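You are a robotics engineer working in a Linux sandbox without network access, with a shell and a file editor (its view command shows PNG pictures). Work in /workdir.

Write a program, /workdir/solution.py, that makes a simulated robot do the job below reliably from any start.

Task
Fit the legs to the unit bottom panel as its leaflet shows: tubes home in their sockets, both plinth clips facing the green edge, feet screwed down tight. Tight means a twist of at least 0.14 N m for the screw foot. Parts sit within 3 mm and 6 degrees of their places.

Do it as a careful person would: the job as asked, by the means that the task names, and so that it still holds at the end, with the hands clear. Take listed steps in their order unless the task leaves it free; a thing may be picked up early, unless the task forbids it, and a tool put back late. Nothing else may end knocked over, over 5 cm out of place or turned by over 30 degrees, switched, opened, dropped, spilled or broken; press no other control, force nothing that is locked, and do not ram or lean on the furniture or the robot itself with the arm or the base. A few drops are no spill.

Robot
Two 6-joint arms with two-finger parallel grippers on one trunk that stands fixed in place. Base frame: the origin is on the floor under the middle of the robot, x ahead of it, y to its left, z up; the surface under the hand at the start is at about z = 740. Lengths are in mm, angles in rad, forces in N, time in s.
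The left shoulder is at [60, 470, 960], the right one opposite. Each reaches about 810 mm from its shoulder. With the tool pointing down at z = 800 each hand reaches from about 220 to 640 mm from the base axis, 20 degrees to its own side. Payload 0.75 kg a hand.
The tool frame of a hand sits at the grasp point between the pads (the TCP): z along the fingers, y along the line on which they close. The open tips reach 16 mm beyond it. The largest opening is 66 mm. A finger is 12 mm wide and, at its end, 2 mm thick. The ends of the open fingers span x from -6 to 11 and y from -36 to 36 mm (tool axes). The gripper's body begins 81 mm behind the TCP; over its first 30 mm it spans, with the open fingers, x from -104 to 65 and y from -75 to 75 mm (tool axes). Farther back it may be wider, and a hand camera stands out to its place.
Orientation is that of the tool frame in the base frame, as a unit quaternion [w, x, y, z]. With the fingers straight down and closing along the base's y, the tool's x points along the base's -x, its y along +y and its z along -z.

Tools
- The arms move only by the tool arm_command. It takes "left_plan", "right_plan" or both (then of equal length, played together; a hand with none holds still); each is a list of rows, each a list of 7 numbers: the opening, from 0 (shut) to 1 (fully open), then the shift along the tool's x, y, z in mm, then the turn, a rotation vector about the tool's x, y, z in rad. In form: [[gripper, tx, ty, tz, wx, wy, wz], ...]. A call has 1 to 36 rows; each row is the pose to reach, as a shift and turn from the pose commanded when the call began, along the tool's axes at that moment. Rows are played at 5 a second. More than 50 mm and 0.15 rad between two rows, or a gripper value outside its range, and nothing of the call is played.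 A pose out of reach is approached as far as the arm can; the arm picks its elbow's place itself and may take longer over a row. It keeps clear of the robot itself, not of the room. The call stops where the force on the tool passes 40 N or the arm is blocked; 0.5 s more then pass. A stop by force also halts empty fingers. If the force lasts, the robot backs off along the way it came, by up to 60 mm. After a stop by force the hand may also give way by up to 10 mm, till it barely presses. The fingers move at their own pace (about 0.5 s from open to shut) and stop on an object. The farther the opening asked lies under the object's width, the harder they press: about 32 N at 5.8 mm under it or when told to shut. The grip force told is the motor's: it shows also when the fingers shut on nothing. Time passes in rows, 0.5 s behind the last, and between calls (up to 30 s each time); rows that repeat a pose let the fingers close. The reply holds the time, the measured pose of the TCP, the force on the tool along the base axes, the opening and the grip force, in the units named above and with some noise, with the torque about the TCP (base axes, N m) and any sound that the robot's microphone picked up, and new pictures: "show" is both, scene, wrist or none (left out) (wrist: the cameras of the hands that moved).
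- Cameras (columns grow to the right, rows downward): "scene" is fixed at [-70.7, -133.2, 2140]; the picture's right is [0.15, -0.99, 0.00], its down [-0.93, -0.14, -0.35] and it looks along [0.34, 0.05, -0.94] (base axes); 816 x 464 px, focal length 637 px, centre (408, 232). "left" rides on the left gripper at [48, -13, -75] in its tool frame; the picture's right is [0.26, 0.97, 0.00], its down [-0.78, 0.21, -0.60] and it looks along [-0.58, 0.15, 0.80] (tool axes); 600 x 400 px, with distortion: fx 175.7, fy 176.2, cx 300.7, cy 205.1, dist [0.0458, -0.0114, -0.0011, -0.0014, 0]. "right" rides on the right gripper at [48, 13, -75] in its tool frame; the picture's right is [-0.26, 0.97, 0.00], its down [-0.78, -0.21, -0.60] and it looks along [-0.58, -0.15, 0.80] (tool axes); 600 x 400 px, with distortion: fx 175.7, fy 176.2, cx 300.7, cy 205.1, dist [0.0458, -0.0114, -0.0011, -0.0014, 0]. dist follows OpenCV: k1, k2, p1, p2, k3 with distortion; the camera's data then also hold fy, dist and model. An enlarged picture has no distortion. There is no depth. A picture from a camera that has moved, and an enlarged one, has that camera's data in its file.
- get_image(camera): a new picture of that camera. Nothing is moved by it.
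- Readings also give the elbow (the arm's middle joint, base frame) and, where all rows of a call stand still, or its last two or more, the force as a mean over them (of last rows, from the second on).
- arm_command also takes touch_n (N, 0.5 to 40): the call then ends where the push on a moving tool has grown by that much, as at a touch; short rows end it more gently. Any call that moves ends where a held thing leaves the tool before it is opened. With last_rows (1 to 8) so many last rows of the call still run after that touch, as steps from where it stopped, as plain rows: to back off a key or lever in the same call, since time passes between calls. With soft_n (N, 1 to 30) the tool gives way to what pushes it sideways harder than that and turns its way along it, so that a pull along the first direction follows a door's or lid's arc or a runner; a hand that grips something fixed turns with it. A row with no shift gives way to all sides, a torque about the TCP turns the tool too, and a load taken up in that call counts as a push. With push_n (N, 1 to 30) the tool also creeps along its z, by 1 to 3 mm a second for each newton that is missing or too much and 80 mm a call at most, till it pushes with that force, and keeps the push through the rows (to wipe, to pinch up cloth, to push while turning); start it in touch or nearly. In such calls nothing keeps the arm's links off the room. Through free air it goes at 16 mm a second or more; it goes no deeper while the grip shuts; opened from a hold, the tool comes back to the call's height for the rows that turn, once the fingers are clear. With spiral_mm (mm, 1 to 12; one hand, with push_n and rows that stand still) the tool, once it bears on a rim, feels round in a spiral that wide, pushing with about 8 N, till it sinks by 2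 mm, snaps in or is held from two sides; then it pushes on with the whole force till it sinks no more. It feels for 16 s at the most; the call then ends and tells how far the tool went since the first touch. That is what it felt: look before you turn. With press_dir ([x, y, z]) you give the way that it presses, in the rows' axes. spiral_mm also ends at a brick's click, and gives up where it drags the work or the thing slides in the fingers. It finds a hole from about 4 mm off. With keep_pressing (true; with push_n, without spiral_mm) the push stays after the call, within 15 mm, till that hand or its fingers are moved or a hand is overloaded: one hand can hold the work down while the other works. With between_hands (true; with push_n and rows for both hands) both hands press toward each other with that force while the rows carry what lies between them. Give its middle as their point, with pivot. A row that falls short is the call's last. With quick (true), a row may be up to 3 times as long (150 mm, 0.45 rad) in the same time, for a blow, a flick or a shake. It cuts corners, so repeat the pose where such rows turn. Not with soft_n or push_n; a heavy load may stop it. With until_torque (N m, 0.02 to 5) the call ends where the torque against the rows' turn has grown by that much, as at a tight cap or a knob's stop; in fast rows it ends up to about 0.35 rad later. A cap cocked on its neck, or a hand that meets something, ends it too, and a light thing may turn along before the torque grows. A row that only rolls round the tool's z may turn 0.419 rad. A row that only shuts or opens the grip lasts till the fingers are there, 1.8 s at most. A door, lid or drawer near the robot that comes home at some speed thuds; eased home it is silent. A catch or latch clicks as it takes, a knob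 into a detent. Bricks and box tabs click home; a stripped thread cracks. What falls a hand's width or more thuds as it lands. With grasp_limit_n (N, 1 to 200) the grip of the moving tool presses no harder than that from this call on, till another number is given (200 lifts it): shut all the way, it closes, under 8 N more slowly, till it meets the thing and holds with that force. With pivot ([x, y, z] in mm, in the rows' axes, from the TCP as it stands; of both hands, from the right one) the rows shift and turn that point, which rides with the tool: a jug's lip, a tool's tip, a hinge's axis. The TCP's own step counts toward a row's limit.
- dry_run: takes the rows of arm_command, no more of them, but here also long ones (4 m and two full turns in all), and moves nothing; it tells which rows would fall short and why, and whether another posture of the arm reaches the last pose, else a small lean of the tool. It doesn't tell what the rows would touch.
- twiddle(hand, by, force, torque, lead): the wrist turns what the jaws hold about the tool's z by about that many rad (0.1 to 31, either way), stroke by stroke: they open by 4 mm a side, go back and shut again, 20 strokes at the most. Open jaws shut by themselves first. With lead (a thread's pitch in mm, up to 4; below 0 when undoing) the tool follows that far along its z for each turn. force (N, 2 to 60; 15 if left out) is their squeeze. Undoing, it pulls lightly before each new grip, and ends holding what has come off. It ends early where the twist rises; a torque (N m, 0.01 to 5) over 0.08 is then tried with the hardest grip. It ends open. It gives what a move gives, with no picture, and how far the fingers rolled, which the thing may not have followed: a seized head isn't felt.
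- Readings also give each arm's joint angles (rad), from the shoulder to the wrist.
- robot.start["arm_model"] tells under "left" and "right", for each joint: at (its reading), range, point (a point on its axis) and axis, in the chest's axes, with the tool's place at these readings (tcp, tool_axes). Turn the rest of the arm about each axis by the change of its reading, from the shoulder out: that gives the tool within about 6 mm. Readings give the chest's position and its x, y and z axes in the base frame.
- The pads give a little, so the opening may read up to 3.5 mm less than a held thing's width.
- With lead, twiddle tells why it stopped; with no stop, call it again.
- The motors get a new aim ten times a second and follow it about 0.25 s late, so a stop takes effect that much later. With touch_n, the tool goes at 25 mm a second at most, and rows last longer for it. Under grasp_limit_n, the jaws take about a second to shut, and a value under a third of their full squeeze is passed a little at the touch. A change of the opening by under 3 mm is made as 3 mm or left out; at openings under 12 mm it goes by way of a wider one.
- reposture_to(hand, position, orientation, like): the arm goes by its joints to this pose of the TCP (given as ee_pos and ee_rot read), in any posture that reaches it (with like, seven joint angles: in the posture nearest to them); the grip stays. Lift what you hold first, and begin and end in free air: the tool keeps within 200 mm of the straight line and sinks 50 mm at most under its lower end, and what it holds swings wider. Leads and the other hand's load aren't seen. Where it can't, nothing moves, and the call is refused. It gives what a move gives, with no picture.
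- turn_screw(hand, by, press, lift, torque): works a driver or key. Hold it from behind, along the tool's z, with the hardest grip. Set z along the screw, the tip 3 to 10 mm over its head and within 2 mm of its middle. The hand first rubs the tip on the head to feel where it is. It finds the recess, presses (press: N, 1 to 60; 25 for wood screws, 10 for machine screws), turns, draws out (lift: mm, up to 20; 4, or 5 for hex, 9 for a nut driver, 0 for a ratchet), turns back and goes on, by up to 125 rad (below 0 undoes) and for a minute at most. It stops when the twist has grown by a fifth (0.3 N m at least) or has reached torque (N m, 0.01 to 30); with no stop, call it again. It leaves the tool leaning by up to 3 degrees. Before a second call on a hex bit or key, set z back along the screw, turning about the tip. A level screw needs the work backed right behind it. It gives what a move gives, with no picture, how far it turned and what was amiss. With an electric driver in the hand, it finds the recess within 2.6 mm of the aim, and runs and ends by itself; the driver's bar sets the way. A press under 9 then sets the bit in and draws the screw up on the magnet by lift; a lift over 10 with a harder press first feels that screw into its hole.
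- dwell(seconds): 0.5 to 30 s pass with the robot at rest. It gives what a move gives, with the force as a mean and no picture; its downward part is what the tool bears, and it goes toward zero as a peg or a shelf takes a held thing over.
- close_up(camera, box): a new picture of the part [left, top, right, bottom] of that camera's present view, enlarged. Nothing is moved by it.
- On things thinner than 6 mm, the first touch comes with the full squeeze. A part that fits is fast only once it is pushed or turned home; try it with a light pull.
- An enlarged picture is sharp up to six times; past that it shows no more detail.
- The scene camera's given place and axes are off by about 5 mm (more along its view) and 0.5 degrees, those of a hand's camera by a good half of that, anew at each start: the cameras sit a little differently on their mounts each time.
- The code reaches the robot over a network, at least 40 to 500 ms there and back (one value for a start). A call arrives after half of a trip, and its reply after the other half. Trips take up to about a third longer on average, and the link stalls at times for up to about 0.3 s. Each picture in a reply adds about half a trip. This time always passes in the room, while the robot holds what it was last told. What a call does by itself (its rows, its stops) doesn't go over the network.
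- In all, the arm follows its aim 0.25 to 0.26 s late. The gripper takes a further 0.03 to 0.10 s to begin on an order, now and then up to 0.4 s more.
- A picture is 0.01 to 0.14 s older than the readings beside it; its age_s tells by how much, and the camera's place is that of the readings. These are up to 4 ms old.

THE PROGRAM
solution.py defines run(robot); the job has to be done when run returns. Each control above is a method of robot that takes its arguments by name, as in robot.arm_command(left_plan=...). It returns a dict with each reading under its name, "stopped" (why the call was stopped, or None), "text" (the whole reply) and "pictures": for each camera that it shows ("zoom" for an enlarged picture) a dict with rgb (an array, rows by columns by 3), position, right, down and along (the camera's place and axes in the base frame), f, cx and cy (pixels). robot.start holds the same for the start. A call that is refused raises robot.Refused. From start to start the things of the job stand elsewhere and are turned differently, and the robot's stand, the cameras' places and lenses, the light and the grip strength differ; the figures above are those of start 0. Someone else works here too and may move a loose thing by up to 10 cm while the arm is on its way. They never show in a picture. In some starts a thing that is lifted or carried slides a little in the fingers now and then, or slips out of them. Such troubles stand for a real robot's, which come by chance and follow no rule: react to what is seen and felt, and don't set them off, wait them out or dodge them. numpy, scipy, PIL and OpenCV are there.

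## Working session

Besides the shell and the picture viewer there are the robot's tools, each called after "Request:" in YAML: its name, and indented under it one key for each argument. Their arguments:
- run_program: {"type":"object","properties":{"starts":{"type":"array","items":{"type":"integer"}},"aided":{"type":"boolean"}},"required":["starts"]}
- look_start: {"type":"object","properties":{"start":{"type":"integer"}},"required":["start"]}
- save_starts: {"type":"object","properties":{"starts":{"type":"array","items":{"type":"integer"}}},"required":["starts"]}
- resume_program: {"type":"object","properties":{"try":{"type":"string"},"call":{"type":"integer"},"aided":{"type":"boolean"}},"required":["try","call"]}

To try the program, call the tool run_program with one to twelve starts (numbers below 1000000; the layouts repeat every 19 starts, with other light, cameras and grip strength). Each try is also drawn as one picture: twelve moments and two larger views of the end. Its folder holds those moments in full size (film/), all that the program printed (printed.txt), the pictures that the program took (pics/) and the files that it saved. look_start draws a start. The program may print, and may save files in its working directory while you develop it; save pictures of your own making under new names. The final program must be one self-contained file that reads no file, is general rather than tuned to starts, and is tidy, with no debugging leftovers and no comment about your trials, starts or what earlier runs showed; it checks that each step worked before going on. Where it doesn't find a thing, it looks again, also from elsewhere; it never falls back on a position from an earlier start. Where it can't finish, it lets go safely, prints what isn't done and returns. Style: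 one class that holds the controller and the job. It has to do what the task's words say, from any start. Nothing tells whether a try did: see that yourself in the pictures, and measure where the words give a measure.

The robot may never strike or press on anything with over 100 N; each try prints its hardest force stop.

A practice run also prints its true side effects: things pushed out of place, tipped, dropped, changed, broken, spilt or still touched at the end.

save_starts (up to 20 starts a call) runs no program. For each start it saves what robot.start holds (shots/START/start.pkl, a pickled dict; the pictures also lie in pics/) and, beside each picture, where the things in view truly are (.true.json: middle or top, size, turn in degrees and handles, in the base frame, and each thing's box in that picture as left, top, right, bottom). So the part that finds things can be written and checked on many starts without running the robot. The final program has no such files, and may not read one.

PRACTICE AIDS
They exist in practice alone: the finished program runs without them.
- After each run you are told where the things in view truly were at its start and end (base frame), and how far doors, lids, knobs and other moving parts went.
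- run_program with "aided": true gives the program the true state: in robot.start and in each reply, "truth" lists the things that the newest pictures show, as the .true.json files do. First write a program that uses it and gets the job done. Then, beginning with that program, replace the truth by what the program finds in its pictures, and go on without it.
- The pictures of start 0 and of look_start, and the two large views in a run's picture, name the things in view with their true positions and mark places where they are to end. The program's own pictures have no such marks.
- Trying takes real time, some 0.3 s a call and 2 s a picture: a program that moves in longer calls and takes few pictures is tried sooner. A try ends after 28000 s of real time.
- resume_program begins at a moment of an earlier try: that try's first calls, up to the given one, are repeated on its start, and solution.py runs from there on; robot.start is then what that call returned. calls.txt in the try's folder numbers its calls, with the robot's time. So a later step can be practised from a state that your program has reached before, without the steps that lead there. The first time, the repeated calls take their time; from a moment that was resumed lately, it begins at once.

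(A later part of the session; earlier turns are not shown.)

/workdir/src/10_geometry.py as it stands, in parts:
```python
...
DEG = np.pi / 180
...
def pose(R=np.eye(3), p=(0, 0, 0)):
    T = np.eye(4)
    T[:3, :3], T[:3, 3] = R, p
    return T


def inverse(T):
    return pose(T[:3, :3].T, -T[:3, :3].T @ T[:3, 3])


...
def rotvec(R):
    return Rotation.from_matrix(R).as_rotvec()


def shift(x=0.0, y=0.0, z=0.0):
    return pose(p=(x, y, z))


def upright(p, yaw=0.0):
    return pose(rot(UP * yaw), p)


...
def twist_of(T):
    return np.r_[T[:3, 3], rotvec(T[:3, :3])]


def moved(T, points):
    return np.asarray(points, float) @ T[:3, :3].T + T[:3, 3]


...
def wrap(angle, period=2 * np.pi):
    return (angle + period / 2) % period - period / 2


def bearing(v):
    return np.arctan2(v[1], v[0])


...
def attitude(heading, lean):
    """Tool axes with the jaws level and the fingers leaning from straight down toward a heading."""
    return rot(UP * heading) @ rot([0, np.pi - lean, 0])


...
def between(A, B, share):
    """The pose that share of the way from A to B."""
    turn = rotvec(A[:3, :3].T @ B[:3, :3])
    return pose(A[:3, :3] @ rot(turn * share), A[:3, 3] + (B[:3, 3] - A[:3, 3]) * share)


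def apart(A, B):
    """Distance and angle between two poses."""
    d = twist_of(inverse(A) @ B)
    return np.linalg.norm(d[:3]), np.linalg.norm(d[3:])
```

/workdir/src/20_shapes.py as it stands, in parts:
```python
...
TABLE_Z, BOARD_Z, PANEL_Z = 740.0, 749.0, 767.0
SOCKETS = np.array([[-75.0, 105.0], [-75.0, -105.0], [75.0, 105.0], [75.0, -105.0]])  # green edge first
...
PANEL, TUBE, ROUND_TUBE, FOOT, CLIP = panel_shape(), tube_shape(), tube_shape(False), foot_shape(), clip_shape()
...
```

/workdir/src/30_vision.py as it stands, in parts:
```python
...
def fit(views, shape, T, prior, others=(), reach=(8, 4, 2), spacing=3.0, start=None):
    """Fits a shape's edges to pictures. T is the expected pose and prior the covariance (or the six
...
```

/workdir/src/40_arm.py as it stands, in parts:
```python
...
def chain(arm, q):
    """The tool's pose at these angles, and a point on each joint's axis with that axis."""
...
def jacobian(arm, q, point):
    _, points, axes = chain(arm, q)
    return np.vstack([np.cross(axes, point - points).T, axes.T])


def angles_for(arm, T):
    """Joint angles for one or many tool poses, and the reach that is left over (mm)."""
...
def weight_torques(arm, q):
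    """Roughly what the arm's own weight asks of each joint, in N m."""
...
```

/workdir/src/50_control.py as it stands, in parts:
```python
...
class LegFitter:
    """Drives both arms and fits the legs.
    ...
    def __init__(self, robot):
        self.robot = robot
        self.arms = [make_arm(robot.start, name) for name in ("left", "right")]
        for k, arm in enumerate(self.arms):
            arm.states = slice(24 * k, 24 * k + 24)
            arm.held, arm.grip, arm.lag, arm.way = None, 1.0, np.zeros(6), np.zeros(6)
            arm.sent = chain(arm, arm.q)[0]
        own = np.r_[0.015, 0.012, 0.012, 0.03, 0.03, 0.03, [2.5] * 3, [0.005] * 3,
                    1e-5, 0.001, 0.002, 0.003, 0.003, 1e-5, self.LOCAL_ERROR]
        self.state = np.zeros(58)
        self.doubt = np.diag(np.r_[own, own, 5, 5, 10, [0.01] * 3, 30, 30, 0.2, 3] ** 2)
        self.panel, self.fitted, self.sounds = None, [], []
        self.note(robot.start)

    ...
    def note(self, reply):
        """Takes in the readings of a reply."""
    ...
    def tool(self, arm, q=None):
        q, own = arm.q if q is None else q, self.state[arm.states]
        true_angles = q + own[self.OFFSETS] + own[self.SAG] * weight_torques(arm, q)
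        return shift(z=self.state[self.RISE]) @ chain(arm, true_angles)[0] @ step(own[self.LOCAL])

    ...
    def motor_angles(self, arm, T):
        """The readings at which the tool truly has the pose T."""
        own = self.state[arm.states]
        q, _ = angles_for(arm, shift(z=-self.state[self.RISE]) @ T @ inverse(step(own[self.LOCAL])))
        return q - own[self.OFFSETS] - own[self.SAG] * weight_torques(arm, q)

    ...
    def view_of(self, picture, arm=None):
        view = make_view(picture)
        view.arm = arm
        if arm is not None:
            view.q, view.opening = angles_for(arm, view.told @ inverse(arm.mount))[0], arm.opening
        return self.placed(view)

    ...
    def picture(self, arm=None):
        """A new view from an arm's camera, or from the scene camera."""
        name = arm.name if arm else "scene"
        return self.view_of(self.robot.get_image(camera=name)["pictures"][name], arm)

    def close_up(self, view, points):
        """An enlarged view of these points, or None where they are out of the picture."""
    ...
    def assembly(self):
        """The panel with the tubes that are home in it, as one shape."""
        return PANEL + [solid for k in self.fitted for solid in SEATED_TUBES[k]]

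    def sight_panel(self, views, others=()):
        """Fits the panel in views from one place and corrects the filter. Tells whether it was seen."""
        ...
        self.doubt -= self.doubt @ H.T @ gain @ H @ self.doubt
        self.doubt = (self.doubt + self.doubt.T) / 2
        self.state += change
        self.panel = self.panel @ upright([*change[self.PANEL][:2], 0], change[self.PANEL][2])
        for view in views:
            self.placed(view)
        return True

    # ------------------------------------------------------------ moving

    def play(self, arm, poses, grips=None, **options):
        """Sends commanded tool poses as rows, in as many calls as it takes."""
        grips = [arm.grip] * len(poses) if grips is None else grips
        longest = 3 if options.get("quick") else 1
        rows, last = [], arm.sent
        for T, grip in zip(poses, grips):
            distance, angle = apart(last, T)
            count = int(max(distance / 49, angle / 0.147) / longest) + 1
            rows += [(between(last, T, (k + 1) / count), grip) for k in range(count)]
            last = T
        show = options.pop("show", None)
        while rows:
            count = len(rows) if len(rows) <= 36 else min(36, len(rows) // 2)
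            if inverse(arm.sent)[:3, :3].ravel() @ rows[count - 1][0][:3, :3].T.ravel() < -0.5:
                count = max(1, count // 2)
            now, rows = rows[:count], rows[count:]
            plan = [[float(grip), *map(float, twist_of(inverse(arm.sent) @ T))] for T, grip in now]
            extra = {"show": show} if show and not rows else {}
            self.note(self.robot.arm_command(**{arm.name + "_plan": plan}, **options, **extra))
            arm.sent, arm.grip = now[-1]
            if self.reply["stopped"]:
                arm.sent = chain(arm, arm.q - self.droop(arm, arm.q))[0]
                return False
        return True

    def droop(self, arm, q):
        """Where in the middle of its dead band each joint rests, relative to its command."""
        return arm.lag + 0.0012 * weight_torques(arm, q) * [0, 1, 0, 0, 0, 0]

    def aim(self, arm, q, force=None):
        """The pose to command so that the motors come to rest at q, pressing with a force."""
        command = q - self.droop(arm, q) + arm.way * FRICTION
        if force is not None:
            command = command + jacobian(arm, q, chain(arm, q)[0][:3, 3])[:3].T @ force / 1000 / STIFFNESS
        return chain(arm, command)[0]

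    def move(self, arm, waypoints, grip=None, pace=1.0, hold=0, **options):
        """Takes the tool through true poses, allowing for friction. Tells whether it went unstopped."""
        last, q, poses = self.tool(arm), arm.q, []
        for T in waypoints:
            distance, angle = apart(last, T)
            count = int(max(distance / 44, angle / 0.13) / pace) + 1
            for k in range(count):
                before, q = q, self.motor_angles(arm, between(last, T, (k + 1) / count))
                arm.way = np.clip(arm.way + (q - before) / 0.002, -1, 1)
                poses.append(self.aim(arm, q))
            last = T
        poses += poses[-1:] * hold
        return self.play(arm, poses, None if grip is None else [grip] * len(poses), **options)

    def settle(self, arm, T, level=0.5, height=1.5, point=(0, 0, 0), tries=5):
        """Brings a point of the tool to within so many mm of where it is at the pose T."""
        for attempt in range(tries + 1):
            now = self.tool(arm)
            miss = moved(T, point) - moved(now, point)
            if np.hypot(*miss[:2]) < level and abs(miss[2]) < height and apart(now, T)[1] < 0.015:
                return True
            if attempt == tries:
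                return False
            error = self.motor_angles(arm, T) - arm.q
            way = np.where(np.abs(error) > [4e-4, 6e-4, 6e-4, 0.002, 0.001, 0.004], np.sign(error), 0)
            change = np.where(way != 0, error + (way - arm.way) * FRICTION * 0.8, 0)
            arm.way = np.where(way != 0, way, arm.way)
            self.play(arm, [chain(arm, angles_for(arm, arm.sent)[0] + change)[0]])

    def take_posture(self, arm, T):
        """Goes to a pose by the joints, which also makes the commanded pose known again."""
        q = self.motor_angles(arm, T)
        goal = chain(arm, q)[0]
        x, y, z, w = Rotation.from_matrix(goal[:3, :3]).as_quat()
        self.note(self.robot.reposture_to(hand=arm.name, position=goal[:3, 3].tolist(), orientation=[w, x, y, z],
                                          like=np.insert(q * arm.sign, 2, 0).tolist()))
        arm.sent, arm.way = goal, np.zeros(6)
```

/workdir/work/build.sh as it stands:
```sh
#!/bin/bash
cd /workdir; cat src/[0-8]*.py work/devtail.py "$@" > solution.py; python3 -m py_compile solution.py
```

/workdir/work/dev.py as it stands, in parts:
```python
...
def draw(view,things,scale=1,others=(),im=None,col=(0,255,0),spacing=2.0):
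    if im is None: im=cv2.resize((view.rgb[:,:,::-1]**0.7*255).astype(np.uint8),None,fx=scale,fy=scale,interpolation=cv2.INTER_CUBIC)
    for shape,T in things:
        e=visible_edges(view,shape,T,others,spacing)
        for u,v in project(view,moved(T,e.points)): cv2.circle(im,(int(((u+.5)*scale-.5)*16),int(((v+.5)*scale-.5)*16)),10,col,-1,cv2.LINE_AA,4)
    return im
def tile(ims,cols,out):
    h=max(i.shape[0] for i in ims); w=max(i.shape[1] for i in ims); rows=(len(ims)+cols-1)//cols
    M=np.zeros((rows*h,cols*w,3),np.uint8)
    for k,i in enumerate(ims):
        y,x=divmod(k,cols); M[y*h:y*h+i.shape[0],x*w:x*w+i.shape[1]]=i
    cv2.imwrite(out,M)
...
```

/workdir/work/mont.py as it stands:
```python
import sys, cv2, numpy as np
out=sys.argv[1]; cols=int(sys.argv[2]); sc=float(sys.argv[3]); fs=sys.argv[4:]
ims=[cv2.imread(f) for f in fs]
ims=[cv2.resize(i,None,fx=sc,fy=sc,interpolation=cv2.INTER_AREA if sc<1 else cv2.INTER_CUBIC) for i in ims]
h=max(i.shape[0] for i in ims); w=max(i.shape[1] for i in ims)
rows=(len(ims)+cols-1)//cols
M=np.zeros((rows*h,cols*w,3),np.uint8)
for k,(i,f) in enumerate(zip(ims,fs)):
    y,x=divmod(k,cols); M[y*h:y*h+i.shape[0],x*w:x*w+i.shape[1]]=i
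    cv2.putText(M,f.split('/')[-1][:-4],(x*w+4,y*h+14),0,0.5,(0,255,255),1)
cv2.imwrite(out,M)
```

View /workdir/work/a.png

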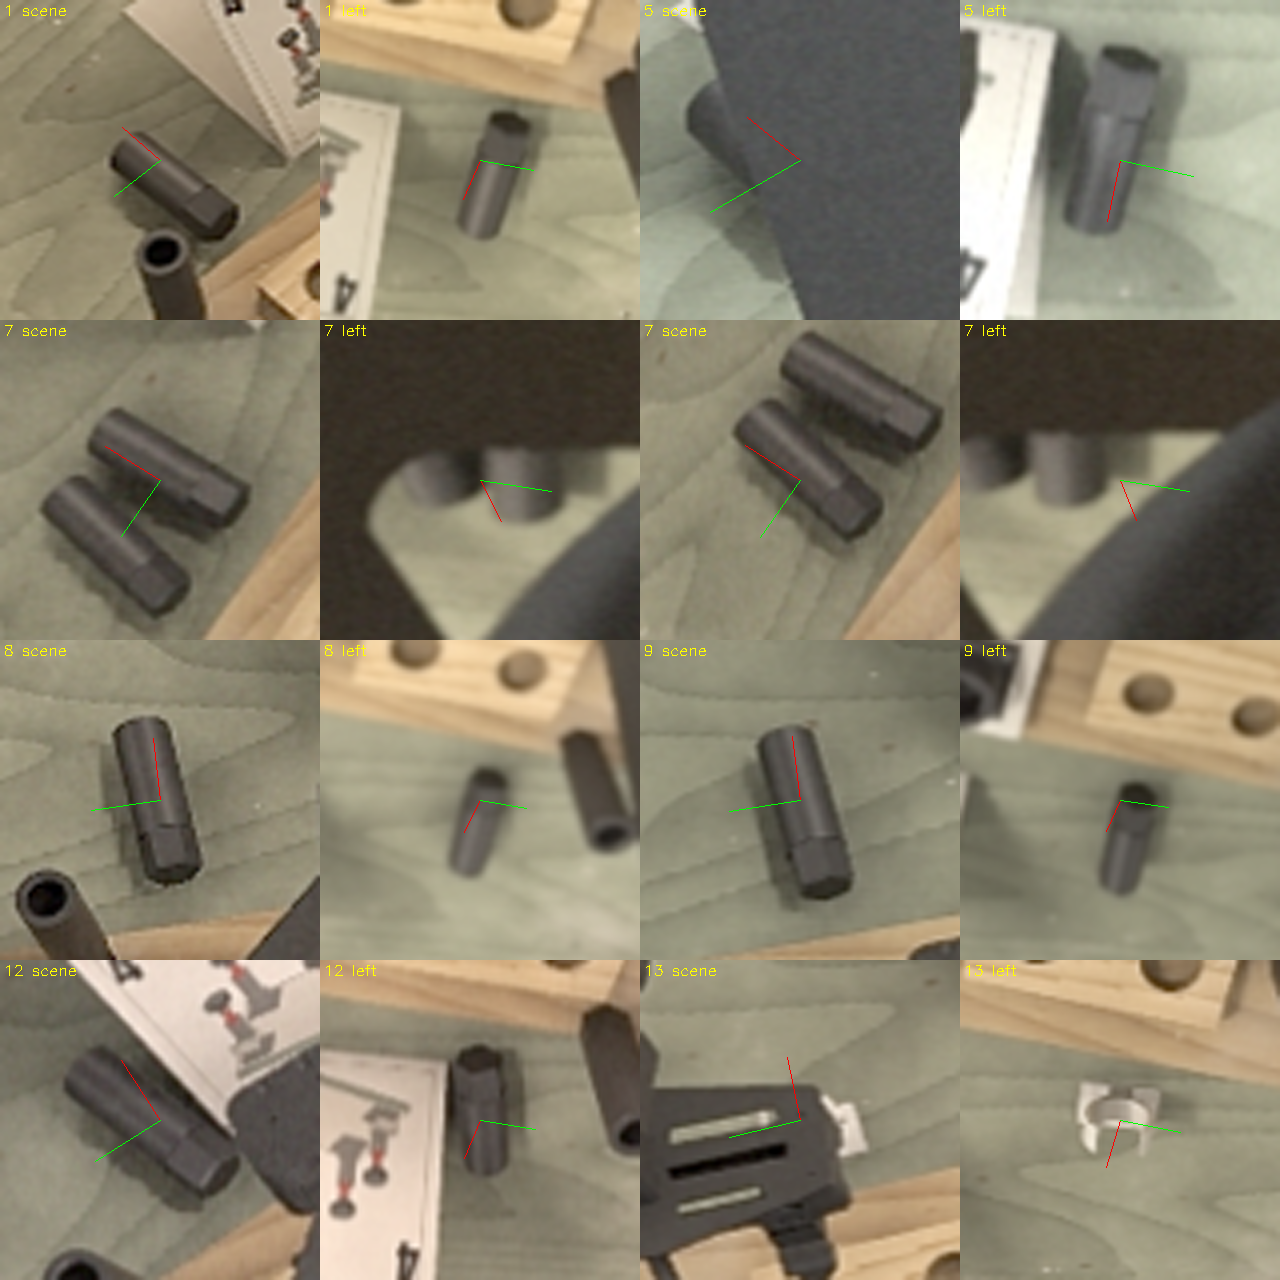

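```bash
cd /workdir
python3 - <<'EOF'
import re
s=open('src/50_control.py').read()
head=s[:s.index("    # ------------------------------------------------------------ moving")]
head=head.replace("arm.held, arm.grip, arm.lag, arm.way = None, 1.0, np.zeros(6), np.zeros(6)","arm.held, arm.grip, arm.lag, arm.way, arm.friction = None, 1.0, np.zeros(6), np.zeros(6), FRICTION")
tail='''    # ------------------------------------------------------------ moving

    def play(self, arm, poses, grip=None, **options):
        """Sends commanded tool poses as rows, in as many calls as it takes. Tells whether none was stopped."""
        arm.grip = arm.grip if grip is None else grip
        rows, last = [], arm.sent
        for T in poses:
            distance, angle = apart(last, T)
            count = int(max(distance / 49, angle / 0.147)) + 1
            rows += [between(last, T, (k + 1) / count) for k in range(count)]
            last = T
        while rows:
            plan = [twist_of(inverse(arm.sent) @ T) for T in rows[:36]]
            plan = plan[:next((k for k, row in enumerate(plan) if np.linalg.norm(row[3:]) > 2), 36)]
            self.note(self.robot.arm_command(**{arm.name + "_plan": [[arm.grip, *row.tolist()] for row in plan]},
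                                             **options))
            arm.sent, rows = rows[len(plan) - 1], rows[len(plan):]
            if self.reply["stopped"]:
                arm.sent, arm.way = chain(arm, arm.q)[0], np.zeros(6)
                return False
        return True

    def trailing(self, arm, q):
        """How far each joint rests from its command, through weight and friction."""
        return arm.lag + DROOP * weight_torques(arm, q) - arm.way * arm.friction

    def learn_trailing(self, arm, gain):
        """Corrects the model of droop and friction by where the arm came to rest in free air."""
        surprise = gain * (arm.q - angles_for(arm, arm.sent)[0] - self.trailing(arm, arm.q))
        friction = np.clip(arm.friction - 0.3 * surprise * arm.way, 0.6 * FRICTION, 1.4 * FRICTION)
        arm.lag = arm.lag + surprise + arm.way * (friction - arm.friction)
        arm.friction = friction

    def follow(self, arm, angles, grip=None, **options):
        """Takes the motors through a list of angles, a row for each, allowing for friction."""
        poses, before = [], arm.q
        for q in angles:
            arm.way = np.clip(arm.way + (q - before) / 0.001, -1, 1)
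            poses.append(chain(arm, q - self.trailing(arm, q))[0])
            before = q
        return self.play(arm, poses, grip, **options)

    def line(self, arm, T, speed=200.0, grip=None, free=True, **options):
        """Takes the tool along a straight line to a true pose, easing off at the end."""
        start = self.tool(arm)
        distance, angle = apart(start, T)
        count = int(max(distance * 5 / speed, angle / 0.12)) + 1
        shares = [*(np.arange(1, count) / count), 1 - 0.25 / count, 1]
        done = self.follow(arm, [self.motor_angles(arm, between(start, T, s)) for s in shares], grip, **options)
        if done and free:
            self.learn_trailing(arm, 0.4)
        return done

    def nudge(self, arm, T, point, height_weight=0.4):
        """One small step toward a pose, by those joints alone that help more than their friction harms."""
        now = self.tool(arm)
        at = moved(now, point)
        weights = np.array([1, 1, height_weight, 45, 45, 35])
        miss = np.r_[moved(T, point) - at, rotvec(T[:3, :3] @ now[:3, :3].T)] * weights
        J = jacobian(arm, arm.q, at) * weights[:, None]
        used = J * JOINT_SETS[:, None]
        changes = np.linalg.solve(used.transpose(0, 2, 1) @ used + 25 * np.eye(6), (miss @ used)[..., None])[..., 0]
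        slack = JOINT_SETS * (0.12 * np.abs(np.sign(changes) - arm.way) * arm.friction + 2e-4)
        best = (((changes @ J.T - miss) ** 2).sum(1) + slack ** 2 @ (J ** 2).sum(0)).argmin()
        self.learn_trailing(arm, 1.0)
        arm.way = np.where(JOINT_SETS[best], np.sign(changes[best]), arm.way)
        q = arm.q + changes[best]
        return self.play(arm, [chain(arm, q - self.trailing(arm, q))[0]])

    def settle(self, arm, T, level=0.5, height=2.0, point=(0, 0, 0), tries=6):
        """Brings a point of the tool to within so many mm of where it is at the pose T."""
        for attempt in range(tries + 1):
            now = self.tool(arm)
            miss = moved(T, point) - moved(now, point)
            if np.hypot(*miss[:2]) < level and abs(miss[2]) < height and apart(now, T)[1] < 0.02:
                return True
            if attempt == tries or not self.nudge(arm, T, point):
                return False

    def take_posture(self, arm, T):
        """Goes to a pose by the joints, which also makes the commanded pose known again."""
        q = self.motor_angles(arm, T)
        goal = chain(arm, q)[0]
        x, y, z, w = Rotation.from_matrix(goal[:3, :3]).as_quat()
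        self.note(self.robot.reposture_to(hand=arm.name, position=goal[:3, 3].tolist(), orientation=[w, x, y, z],
                                          like=np.insert(q * arm.sign, 2, 0).tolist()))
        arm.sent, arm.way = goal, np.zeros(6)
'''
open('src/50_control.py','w').write(head+tail)
s=open('src/40_arm.py').read()
s=re.sub(r"STIFFNESS = .*\nFRICTION = .*\n",'''DROOP = np.array([0, 0.002, 0.0024, 0.02, 0.01, 0])  # rad for each N m of the arm's weight
FRICTION = np.array([0.0055, 0.013, 0.0095, 0.004, 0.005, 0.006])  # half of each joint's dead band, rad
JOINT_SETS = (np.arange(1, 64)[:, None] >> np.arange(6)) & 1
''',s)
open('src/40_arm.py','w').write(s)
EOF
cat > work/devtail.py <<'EOF'


import pickle, time, traceback, os
np.set_printoptions(precision=1,suppress=True,linewidth=200)
_LOG=open('log.txt','w')
def log(*a):
    print(*a,file=_LOG); _LOG.flush()
class Rec:
    def __init__(s, robot):
        s.r = robot; s.start = robot.start; s.Refused = robot.Refused; s.log = [('start', {}, robot.start, None)]; s.job=None; s.truth=robot.start.get('truth'); s.n=0
    def __getattr__(s, n):
        f = getattr(s.r, n)
        def g(**k):
            snap=s.job and dict(sent=[a.sent.copy() for a in s.job.arms],state=s.job.state.copy(),panel=s.job.panel,q=[a.q.copy() for a in s.job.arms],opening=[a.opening for a in s.job.arms])
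            s.n+=1
            r = f(**k); s.log.append((n, k, r, snap))
            if r.get('truth'): s.truth=r['truth']
            if r.get('stopped'): log('   #%d STOPPED'%s.n,r['stopped'][:230])
            for key in r:
                if 'sound' in key or 'heard' in key: log('   #%d'%s.n,key,r[key])
            return r
        return g
    def save(s):
        pickle.dump(s.log, open('log.pkl', 'wb'))
    def mark(s,name,**extra):
        d={k:v for k,v in s.job.__dict__.items() if k!='robot' and not callable(v)}
        pickle.dump((s.n,d,extra),open('mark_%s.pkl'%name,'wb')); log('MARK',name,s.n)
    def restore(s,path):
        s.n,d,extra=pickle.load(open(path,'rb')); J=LegFitter.__new__(LegFitter); J.__dict__.update(d); J.robot=s; s.job=J; return J,extra
def true_panel(things):
    t=[t for t in things if t['name']=='unit bottom panel'][0]
    return upright([*t['centre'][:2],PANEL_Z],(t['yaw']+90)*DEG)
def run(robot):
    rb=Rec(robot)
    try: experiment(rb)
    except Exception: log(traceback.format_exc()); print(traceback.format_exc()[-600:])
    finally: rb.save()
EOF
cat > work/ex.py <<'EOF'
def mk(rb,J):
    def rep(tag,a,T=None,pt=(0,0,0)):
        qc=angles_for(a,a.sent)[0]
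        m=None if T is None else np.r_[moved(J.tool(a),pt)-moved(T,pt),rotvec(J.tool(a)[:3,:3]@T[:3,:3].T)/DEG]
        log('#%d'%rb.n,tag,'t',J.reply['time_s'],'miss',m,'lag',((a.q-qc)*1000).round().astype(int),'way',a.way.round().astype(int),'F',a.force,'M',a.torque*10,'o',a.opening)
    return rep
def settle_log(J,rep,a,T,pt=(0,0,0),level=0.5):
    for k in range(6):
        if J.settle(a,T,level,point=pt,tries=0): break
        J.nudge(a,T,pt); rep('  nudge',a,T,pt)
def calibrate(J,a,rep):
    s=1 if a.name=='left' else -1; P=J.panel[:3,3]
    for k,(dx,dy,z,hd,t) in enumerate([(-100,200,200,-60,-10),(-40,120,150,-90,0),(-60,100,150,0,0),(0,20,150,-45,30)]):
        T=pose(attitude(s*hd*DEG,t*DEG),P+[dx,s*dy,z])
        J.take_posture(a,T) if k==0 else J.line(a,T)
        ok=J.sight_panel([J.picture(a)]); rep('cal %s'%ok,a,T)
def park(J,a):
    J.line(a,pose(attitude(0,0),[300,470 if a.name=='left' else -470,1020]))
def locate(J,a,shape,T,prior):
    v=J.picture(a); f=fit([v],shape,T,prior,(),(10,5,2)); z=J.close_up(v,moved(f.T,[[x,y,z] for x in(-35,35) for y in (-35,35) for z in (0,96 if shape in (TUBE,ROUND_TUBE) else 44)]))
    f=fit([v,z],shape,T,prior,(),(10,5,3),1.5,f.T); log('  locate',twist_of(inverse(T)@f.T)*[1,1,1,57,57,57],round(f.share,2),round(f.seen)); return f.T
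EOF
cat > work/e4.py <<'EOF'
def experiment(rb):
    J=LegFitter(rb); rb.job=J; L,R=J.arms; rep=mk(rb,J)
    J.panel=true_panel(rb.start['truth'])
    J.take_posture(L,pose(attitude(0,0),[300,470,1020]))
    calibrate(J,R,rep); park(J,R); calibrate(J,L,rep); log(J.panel[:3,3])
    tube=upright([358,243,749]); hd=-40*DEG; lean=20*DEG
    T=pose(attitude(hd,lean),tube[:3,3]+[0,0,130]); J.line(L,[shift(z=60)@T][0]); J.line(L,T); rep('hover',L,T)
    tube=locate(J,L,ROUND_TUBE,tube,[5,5,1.5,.01,.01,1e-4])
    T=pose(attitude(hd,lean),tube[:3,3]+[0,0,76]); J.line(L,T,100); rep('down',L,T); settle_log(J,rep,L,T,level=0.8)
    J.picture(L)
    G=inverse(J.tool(L))@tube
    J.play(L,[L.sent],grip=0.0); rep('shut',L,T); log(J.reply['text'][-300:])
    T=shift(z=130)@T; J.line(L,T,100); rep('lift',L,T)
    S=moved(J.panel,[*SOCKETS[0],30]); T=pose(attitude(hd,lean),S+[0,0,76+20]); J.line(L,shift(z=50)@T); J.line(L,T); rep('over',L,T)
    v=J.picture(L); t=J.tool(L)@G; z=J.close_up(v,moved(t,[[x,y,z] for x in(-35,35) for y in (-35,35) for z in (-40,40)]))
    rb.mark('over',G=G)
EOF
work/build.sh work/ex.py work/e4.py
```

```text
(no output)
```

Request:
run_program:
  starts: [14]
  aided: true

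```text
start 14: the program ran to its end; ended at 32 s after 21 calls; force stops 0; side effects: none; picture: runs/007_start14/film.png
truly, at the start (base frame, mm): unit bottom panel middle [371.0, 75.0, 773.0], turned 1.0 degrees; leg tube middle [358.0, 243.0, 797.0], turned 49.0 degrees; leg tube middle [508.0, 377.0, 797.0], turned 162.0 degrees; leg tube middle [375.0, 438.0, 797.0], turned -67.0 degrees; leg tube middle [294.0, 398.0, 797.0], turned 79.0 degrees; plinth clip middle [278.0, 316.0, 765.0], turned -128.0 degrees; plinth clip middle [277.0, 472.0, 765.0], turned 138.0 degrees; screw foot middle [502.0, -245.0, 771.0], turned -29.0 degrees; screw foot middle [419.0, -324.0, 771.0], turned 164.0 degrees; screw foot middle [281.0, -263.0, 772.0], turned 53.0 degrees; screw foot middle [488.0, -141.0, 771.0], turned -16.0 degrees; unit legs kit board middle [372.0, 85.0, 758.0], turned -88.0 degrees; unit legs leaflet middle [666.0, 189.0, 873.0], turned -89.0 degrees
truly, at the end (base frame, mm): unit bottom panel middle [371.0, 75.0, 773.0], turned 1.0 degrees; leg tube middle [358.0, 243.0, 797.0], turned 49.0 degrees; leg tube middle [508.0, 377.0, 797.0], turned 162.0 degrees; leg tube middle [294.0, 398.0, 797.0], turned 79.0 degrees; plinth clip middle [278.0, 316.0, 765.0], turned -128.0 degrees; plinth clip middle [277.0, 472.0, 765.0], turned 138.0 degrees; screw foot middle [502.0, -245.0, 771.0], turned -29.0 degrees; screw foot middle [419.0, -324.0, 771.0], turned 164.0 degrees; screw foot middle [281.0, -263.0, 772.0], turned 53.0 degrees; screw foot middle [488.0, -141.0, 771.0], turned -16.0 degrees; unit legs kit board middle [372.0, 85.0, 758.0], turned -88.0 degrees; unit legs leaflet middle [666.0, 189.0, 873.0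], turned -89.0 degrees
truly, parts that move: brown mailer right inner wall turns from 90 (shut) to 0 (open) degrees: 0 at the start, 0 to 0 on the way, 0 at the end
  ~~~~~~~~~~^^^^
  File "solution.py", line 764, in experiment
    tube=locate(J,L,ROUND_TUBE,tube,[5,5,1.5,.01,.01,1e-4])
  File "solution.py", line 755, in locate
    v=J.picture(a); f=fit([v],shape,T,prior,(),(10,5,2)); z=J.close_up(v,moved(f.T,[[x,y,z] for x in(-35,35) for y in (-35,35) for z in (0,96 if shape in (TUBE,ROUND_TUBE) else 44)]))
                                                                                                                                                 ^^^^^^^^^^^^^^^^^^^^^^^^^^
ValueError: operands could not be broadcast together with shapes (6,2) (32,2)
```

```bash
cd /workdir; sed -i 's/96 if shape in (TUBE,ROUND_TUBE) else 44/shape[-1].z1+10/' work/ex.py; work/build.sh work/ex.py work/e4.py; cut -c1-200 runs/007_start14/log.txt | head -12; head -5 runs/007_start14/calls.txt | cut -c1-200
```

```text
#3 cal True t 3.2 miss [-0.   5.3 -6.5  0.6  1.2 -0.8] lag [-5 31 -3 -1  1  8] way [0 0 0 0 0 0] F [5.  6.6 0.1] M [-0.5  0.8 -1.1] o 66.0
#5 cal True t 5.7 miss [ 2.5  1.  -3.4  0.2  0.1 -0.3] lag [ 2  9 17 -1  4  5] way [-1  1 -1  1 -1 -1] F [-4.7 -6.9 -0.5] M [-0.3  0.2 -0.5] o 66.0
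#7 cal True t 9.8 miss [ 1.4  0.3 -0.9  0.1 -0.2 -0.5] lag [ -8   9  18   1  -3 -13] way [ 1  1 -1 -1  1  1] F [-2.  -3.  -0.1] M [-0.5  1.   1.1] o 66.0
#9 cal True t 12.8 miss [-0.7  0.9 -1.8  0.   0.1  0. ] lag [ 5 13  0  6  7  3] way [-1  1  1 -1 -1 -1] F [-0.4 -0.3  1.6] M [-0.5  1.  -1.1] o 66.0
#12 cal True t 18.5 miss [ 4.2  3.8 -8.6  2.4 -2.2 -2.2] lag [ 8  3 18 -5  0 -8] way [0 0 0 0 0 0] F [-3.9  3.6 -1.1] M [0.5 1.1 1.1] o 66.0
#14 cal True t 21.0 miss [ 0.7 -0.6 -1.4 -0.1  0.1  0.2] lag [-8  8 15  1  4 -9] way [ 1  1 -1 -1 -1  1] F [-4.7  2.7 -0.1] M [0.8 0.4 0.5] o 66.0
#16 cal True t 25.0 miss [ 2.   3.2  1.8  0.3 -0.3 -0.4] lag [ 4 19 17  0  0  5] way [-1 -1 -1  1  1 -1] F [-0.4  1.3 -2.4] M [ 0.4  0.9 -0.5] o 66.0
#18 cal True t 28.0 miss [ 2.4  0.2 -1.2  0.  -0.   0.1] lag [-4  9  2  2  4 -7] way [ 1  1  1 -1 -1  1] F [ 0.3 -0.5  2.5] M [0.7 0.6 0.3] o 66.0
[378.6  79.2 767. ]
#20 hover t 31.3 miss [ 0.8 -0.3  0.8 -0.1 -0.  -0.1] lag [ 7  1  0 -3  7  5] way [-1  1  1 -1 -1  1] F [1.1 0.8 2.8] M [0.5 0.4 0.2] o 66.0
Traceback (most recent call last):
  File "solution.py", line 733, in run
1 1.4 s reposture_to
2 3.2 s reposture_to
3 3.4 s get_image
4 5.7 s arm_command
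5 5.9 s get_image
```

Request:
run_program:
  starts: [14]
  aided: true

```text
start 14: the program ran to its end; ended at 42 s after 30 calls; force stops 0; side effects: plinth leg0 is still touched; plinth leg0 does not stay where it was left; picture: runs/008_start14/film.png
truly, at the start (base frame, mm): unit bottom panel middle [371.0, 75.0, 773.0], turned 1.0 degrees; leg tube middle [358.0, 243.0, 797.0], turned 49.0 degrees; leg tube middle [508.0, 377.0, 797.0], turned 162.0 degrees; leg tube middle [375.0, 438.0, 797.0], turned -67.0 degrees; leg tube middle [294.0, 398.0, 797.0], turned 79.0 degrees; plinth clip middle [278.0, 316.0, 765.0], turned -128.0 degrees; plinth clip middle [277.0, 472.0, 765.0], turned 138.0 degrees; screw foot middle [502.0, -245.0, 771.0], turned -29.0 degrees; screw foot middle [419.0, -324.0, 771.0], turned 164.0 degrees; screw foot middle [281.0, -263.0, 772.0], turned 53.0 degrees; screw foot middle [488.0, -141.0, 771.0], turned -16.0 degrees; unit legs kit board middle [372.0, 85.0, 758.0], turned -88.0 degrees; unit legs leaflet middle [666.0, 189.0, 873.0], turned -89.0 degrees
truly, at the end (base frame, mm): unit bottom panel middle [371.0, 75.0, 773.0], turned 1.0 degrees; leg tube middle [265.0, 1.0, 866.0], turned 49.0 degrees; leg tube middle [508.0, 377.0, 797.0], turned 162.0 degrees; leg tube middle [375.0, 438.0, 797.0], turned -67.0 degrees; leg tube middle [294.0, 398.0, 797.0], turned 79.0 degrees; plinth clip middle [278.0, 316.0, 765.0], turned -128.0 degrees; plinth clip middle [277.0, 472.0, 765.0], turned 138.0 degrees; screw foot middle [502.0, -245.0, 771.0], turned -29.0 degrees; screw foot middle [419.0, -324.0, 771.0], turned 164.0 degrees; screw foot middle [281.0, -263.0, 772.0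], turned 53.0 degrees; screw foot middle [488.0, -141.0, 771.0], turned -16.0 degrees; unit legs kit board middle [372.0, 85.0, 758.0], turned -88.0 degrees; unit legs leaflet middle [666.0, 189.0, 873.0], turned -89.0 degrees
truly, parts that move: brown mailer right inner wall turns from 90 (shut) to 0 (open) degrees: 0 at the start, 0 to 0 on the way, 0 at the end
```

```bash
cd /workdir; cut -c1-200 runs/008_start14/log.txt | tail -n +9; ls runs/008_start14/pics | tail -12; cd runs/008_start14/pics; python3 /workdir/work/mont.py /workdir/work/a.png 2 1 $(ls *.png | tail -5)
```

```text
[378.3  79.3 767. ]
#20 hover t 31.1 miss [-0.4 -0.4 -0.2 -0.   0.2 -0.4] lag [  8   1  -2 -10  11  12] way [-1  1  1 -1 -1  1] F [1.2 0.9 2.8] M [0.2 0.6 0.1] o 66.0
  locate [ 7.5  2.7 -1.3 -0.1 -0.5 -0. ] 0.73 253
#23 down t 33.2 miss [-0.1  0.7 -1.1  0.1  0.2 -0. ] lag [-2  5 -2 -8  9  9] way [ 1  1  1 -1 -1  1] F [ 0.4 -1.2  2.7] M [0.4 0.6 0.1] o 66.0
#25 shut t 35.1 miss [ 0.3  0.6 -1.3 -0.1 -0.1  0. ] lag [-2  4  1 -8  0  9] way [ 1  1  1 -1 -1  1] F [-0.3 -1.9  5.6] M [ 0.7  1.8 -0.4] o 32.7

right_finger_force: 0.2
right_joint angles: [0.002, -0.389, 0.0, 2.096, -0.031, 1.456, -0.014]
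right_elbow: [0.9, -470.2, 1259.9]
left joints allow a turn about the tool's z of: [2.967, -3.142]
chest position: [0.0, -0.1, 960.0]
chest axes: [[1.0, 0.0, 0.0001], [0.0, 1.0, 0.0], [-0.0001, 0.0, 1.0]]
#26 lift t 37.4 miss [ 0.1  1.1 -0.1  0.5  0.1  0.1] lag [ 6 22 16  0  6  5] way [-1 -1 -1  1  1 -1] F [ 0.7  1.9 -3.7] M [-0.7 -0.4  0.1] o 32.7
#28 over t 41.0 miss [-0.8 -0.9  0.6 -0.3 -0.2 -0.2] lag [-6  7  4 -4  4  8] way [ 1  1  1  1 -1 -1] F [ 0.  -1.1  1.9] M [ 1.1  0.6 -0.1] o 32.7
MARK over 30
022_left.json
022_left.png
026_left.json
026_left.png
027_zoom.json
027_zoom.png
029_left.json
029_left.png
036_left.json
036_left.png
037_zoom.json
037_zoom.png
```

View /workdir/work/a.png

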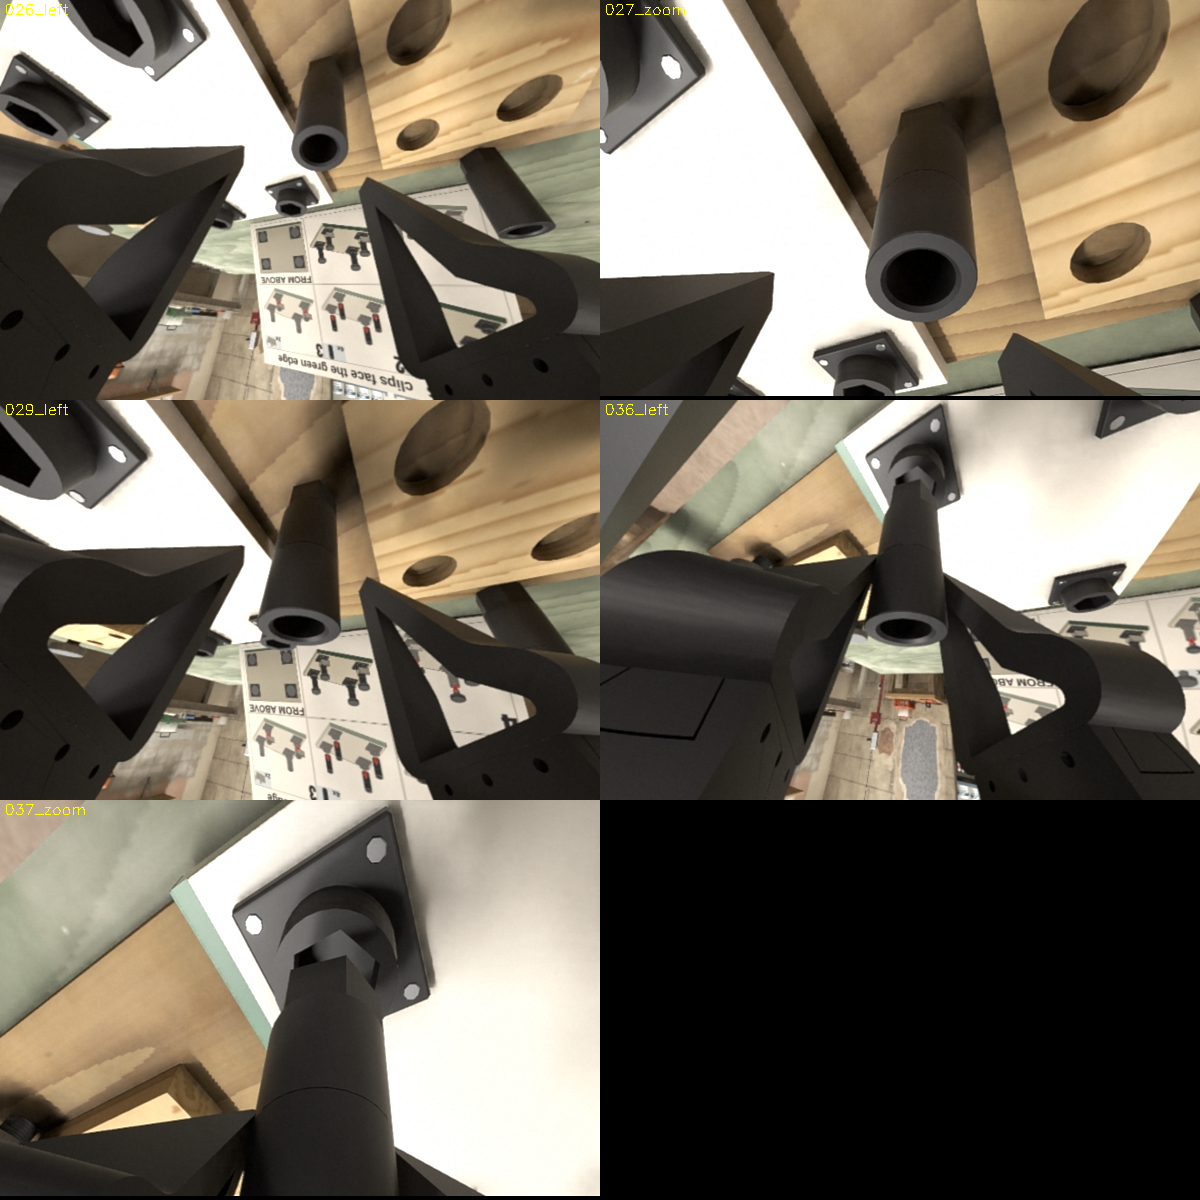

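```bash
cd /workdir; cat >> work/dev.py <<'EOF'
def load_mark(path):
    n,d,extra=pickle.load(open(path,'rb')); J=LegFitter.__new__(LegFitter); J.__dict__.update(d); return J,extra
def load_log(run): return pickle.load(open(run+'/log.pkl','rb'))
EOF
cat > work/b3.py <<'EOF'
exec(open('/workdir/work/dev.py').read())
run='runs/008_start14'; J,ex=load_mark(run+'/mark_over.pkl'); lg=load_log(run); L=J.arms[0]
v=J.view_of(lg[29][2]['pictures']['left'],L); z=J.view_of(lg[30][2]['pictures']['zoom'],L)
t=J.tool(L)@ex['G']; p0=J.tool(L)
print(J.sight_panel([v,z],[(ROUND_TUBE,t)]), twist_of(inverse(p0)@J.tool(L))*[1,1,1,57,57,57])
t=J.tool(L)@ex['G']
for yaw in range(0,60,10):
    f=fit([v,z],TUBE,t@upright([0,0,0],yaw*DEG),[3,3,3,.05,.05,.2],[(PANEL,J.panel)],(10,5,3),1.5)
    rel=inverse(J.panel)@f.T
    print(yaw,twist_of(inverse(t)@f.T)*[1,1,1,57,57,57],round(f.share,2),round(f.seen),rel[:3,3],moved(rel,[0,0,48]),wrap(bearing(rel[:3,0])/DEG,60))
f=fit([v,z],TUBE,t@upright([0,0,0],20*DEG),[3,3,3,.05,.05,.2],[(PANEL,J.panel)],(10,5,3),1.5)
im=draw(z,[(TUBE,f.T)],2); im=draw(z,[(PANEL,J.panel)],2,[(TUBE,f.T)],im,(0,0,255))
im2=draw(v,[(TUBE,f.T)],2); im2=draw(v,[(PANEL,J.panel)],2,[(TUBE,f.T)],im2,(0,0,255))
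tile([im[:,300:1000],im2[:,300:900]],2,'work/a.png')
EOF
python3 work/b3.py
```

```text
True [ 0.74 -0.1   1.68 -0.03  0.23 -0.05]
0 [-1.36  1.03  0.59 -0.25  1.43 12.38] 0.7 218 [-75.31 107.14  50.46] [-74.73 106.54  98.46] -18.25113681137148
10 [-1.47  0.85  0.55 -0.33  1.67 19.75] 0.72 226 [-75.49 107.26  50.42] [-74.73 106.5   98.41] -10.851064173619918
20 [-1.47  0.83  0.52 -0.32  1.7  20.08] 0.74 230 [-75.51 107.25  50.4 ] [-74.75 106.46  98.39] -10.516151903976237
30 [-1.46  0.85  0.53 -0.32  1.65 20.26] 0.73 227 [-75.49 107.24  50.41] [-74.74 106.5   98.4 ] -10.340161387211054
40 [-1.51  1.2   0.57  0.18  1.54 31.41] 0.66 218 [-75.14 107.29  50.45] [-74.69 106.59  98.44] 0.8805487316816851
50 [-1.23  1.    0.51  0.29  1.47 48.31] 0.68 229 [-75.34 107.01  50.38] [-74.81 106.39  98.38] 17.872501200835657
```

View /workdir/work/a.png

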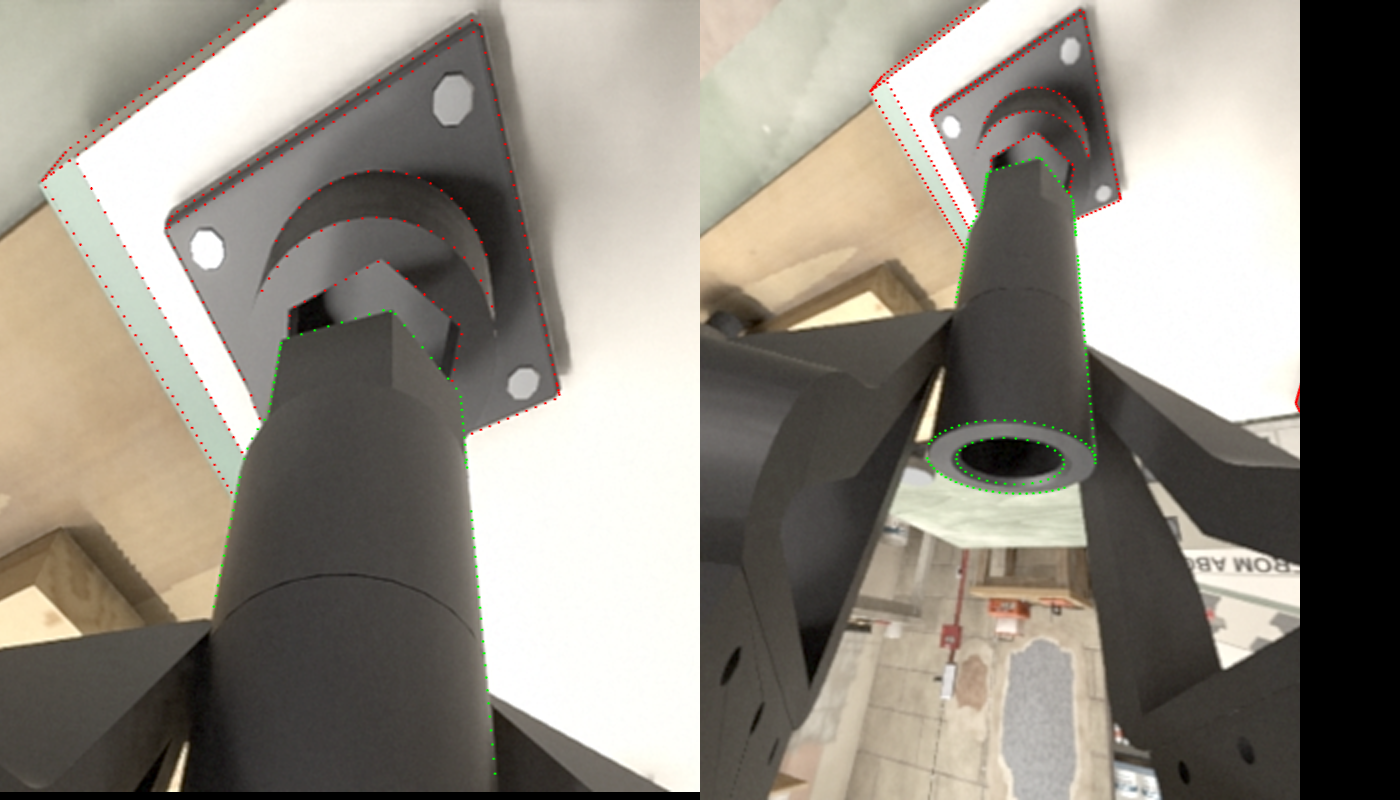

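```bash
cd /workdir; cat >> work/ex.py <<'EOF'
def see(J,a,shape,G,prior,yaws=(0,),box=(-40,40)):
    v=J.picture(a); t=J.tool(a)@G; z=J.close_up(v,moved(t,[[x,y,z] for x in(-35,35) for y in (-35,35) for z in box]))
    C=inverse(v.T)@t
    ok=J.sight_panel([v,z],[(shape,t)]); t=v.T@C
    f=max([fit([v,z],shape,t@upright([0,0,0],y*DEG),prior,[(J.assembly(),J.panel)],(10,5,3),1.5) for y in yaws],key=lambda f:f.share)
    rel=inverse(J.panel)@f.T
    log('  see',ok,twist_of(inverse(t)@f.T)*[1,1,1,57,57,57],round(f.share,2),round(f.seen),'rel',rel[:3,3],rel[:2,2]/DEG,round(bearing(rel[:3,0])/DEG,1))
    return inverse(J.tool(a))@f.T
EOF
cat > work/e5.py <<'EOF'
def experiment(rb):
    J,ex=rb.restore('/workdir/runs/008_start14/mark_over.pkl'); L,R=J.arms; rep=mk(rb,J)
    G=see(J,L,TUBE,ex['G'],[3,3,3,.05,.05,.2],(0,20,40))
    yaw=bearing((inverse(J.panel)@J.tool(L)@G)[:3,0]); yaw-=wrap(yaw,60*DEG)
    def goal(z): return J.panel@upright([*SOCKETS[0],z],yaw)@inverse(G)
    J.line(L,goal(36),50); rep('hover',L,goal(36),G[:3,3])
    G=see(J,L,TUBE,G,[1,1,1,.02,.02,.03])
    settle_log(J,rep,L,goal(35),G[:3,3],0.4)
    rb.mark('hover',G=G,yaw=yaw)
    for z in (30,26,22,17,12,8,4,0,-5,-10):
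        if not J.line(L,goal(z),30,free=False): break
        rep('z %d'%z,L,goal(z),G[:3,3])
    G=see(J,L,TUBE,G,[1,1,3,.02,.02,.03])
    S=L.sent
    for d in (5,10):
        if not J.play(L,[shift(z=-d)@S]*2): break
        rep('press %d'%d,L,goal(8),G[:3,3])
    G=see(J,L,TUBE,G,[1,1,3,.02,.02,.03])
    rb.mark('in',G=G,yaw=yaw)
EOF
work/build.sh work/ex.py work/e5.py
```

```text
(no output)
```

Request:
resume_program:
  try: "008_start14"
  call: 30
  aided: true

```text
start 14: the program ran to its end; ended at 65 s after 27 calls; force stops 0; side effects: plinth leg0 is still touched; picture: runs/009_start14/film.png
truly, at the start (base frame, mm): unit bottom panel middle [371.0, 75.0, 773.0], turned 1.0 degrees; leg tube middle [358.0, 243.0, 797.0], turned 49.0 degrees; leg tube middle [508.0, 377.0, 797.0], turned 162.0 degrees; leg tube middle [375.0, 438.0, 797.0], turned -67.0 degrees; leg tube middle [294.0, 398.0, 797.0], turned 79.0 degrees; plinth clip middle [278.0, 316.0, 765.0], turned -128.0 degrees; plinth clip middle [277.0, 472.0, 765.0], turned 138.0 degrees; screw foot middle [502.0, -245.0, 771.0], turned -29.0 degrees; screw foot middle [419.0, -324.0, 771.0], turned 164.0 degrees; screw foot middle [281.0, -263.0, 772.0], turned 53.0 degrees; screw foot middle [488.0, -141.0, 771.0], turned -16.0 degrees; unit legs kit board middle [372.0, 85.0, 758.0], turned -88.0 degrees; unit legs leaflet middle [666.0, 189.0, 873.0], turned -89.0 degrees
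truly, at the end (base frame, mm): unit bottom panel middle [371.0, 74.0, 773.0], turned 1.0 degrees; leg tube middle [269.0, -4.0, 824.0], turned 60.0 degrees; leg tube middle [508.0, 377.0, 797.0], turned 162.0 degrees; leg tube middle [375.0, 438.0, 797.0], turned -67.0 degrees; leg tube middle [294.0, 397.0, 797.0], turned 79.0 degrees; plinth clip middle [278.0, 316.0, 765.0], turned -128.0 degrees; plinth clip middle [277.0, 472.0, 765.0], turned 138.0 degrees; screw foot middle [502.0, -245.0, 771.0], turned -29.0 degrees; screw foot middle [419.0, -324.0, 771.0], turned 164.0 degrees; screw foot middle [281.0, -263.0, 772.0], turned 53.0 degrees; screw foot middle [488.0, -141.0, 771.0], turned -16.0 degrees; unit legs kit board middle [372.0, 85.0, 758.0], turned -88.0 degrees; unit legs leaflet middle [666.0, 189.0, 873.0], turned -89.0 degrees
truly, parts that move: brown mailer right inner wall turns from 90 (shut) to 0 (open) degrees: 0 at the start, 0 to 0 on the way, 0 at the end
```

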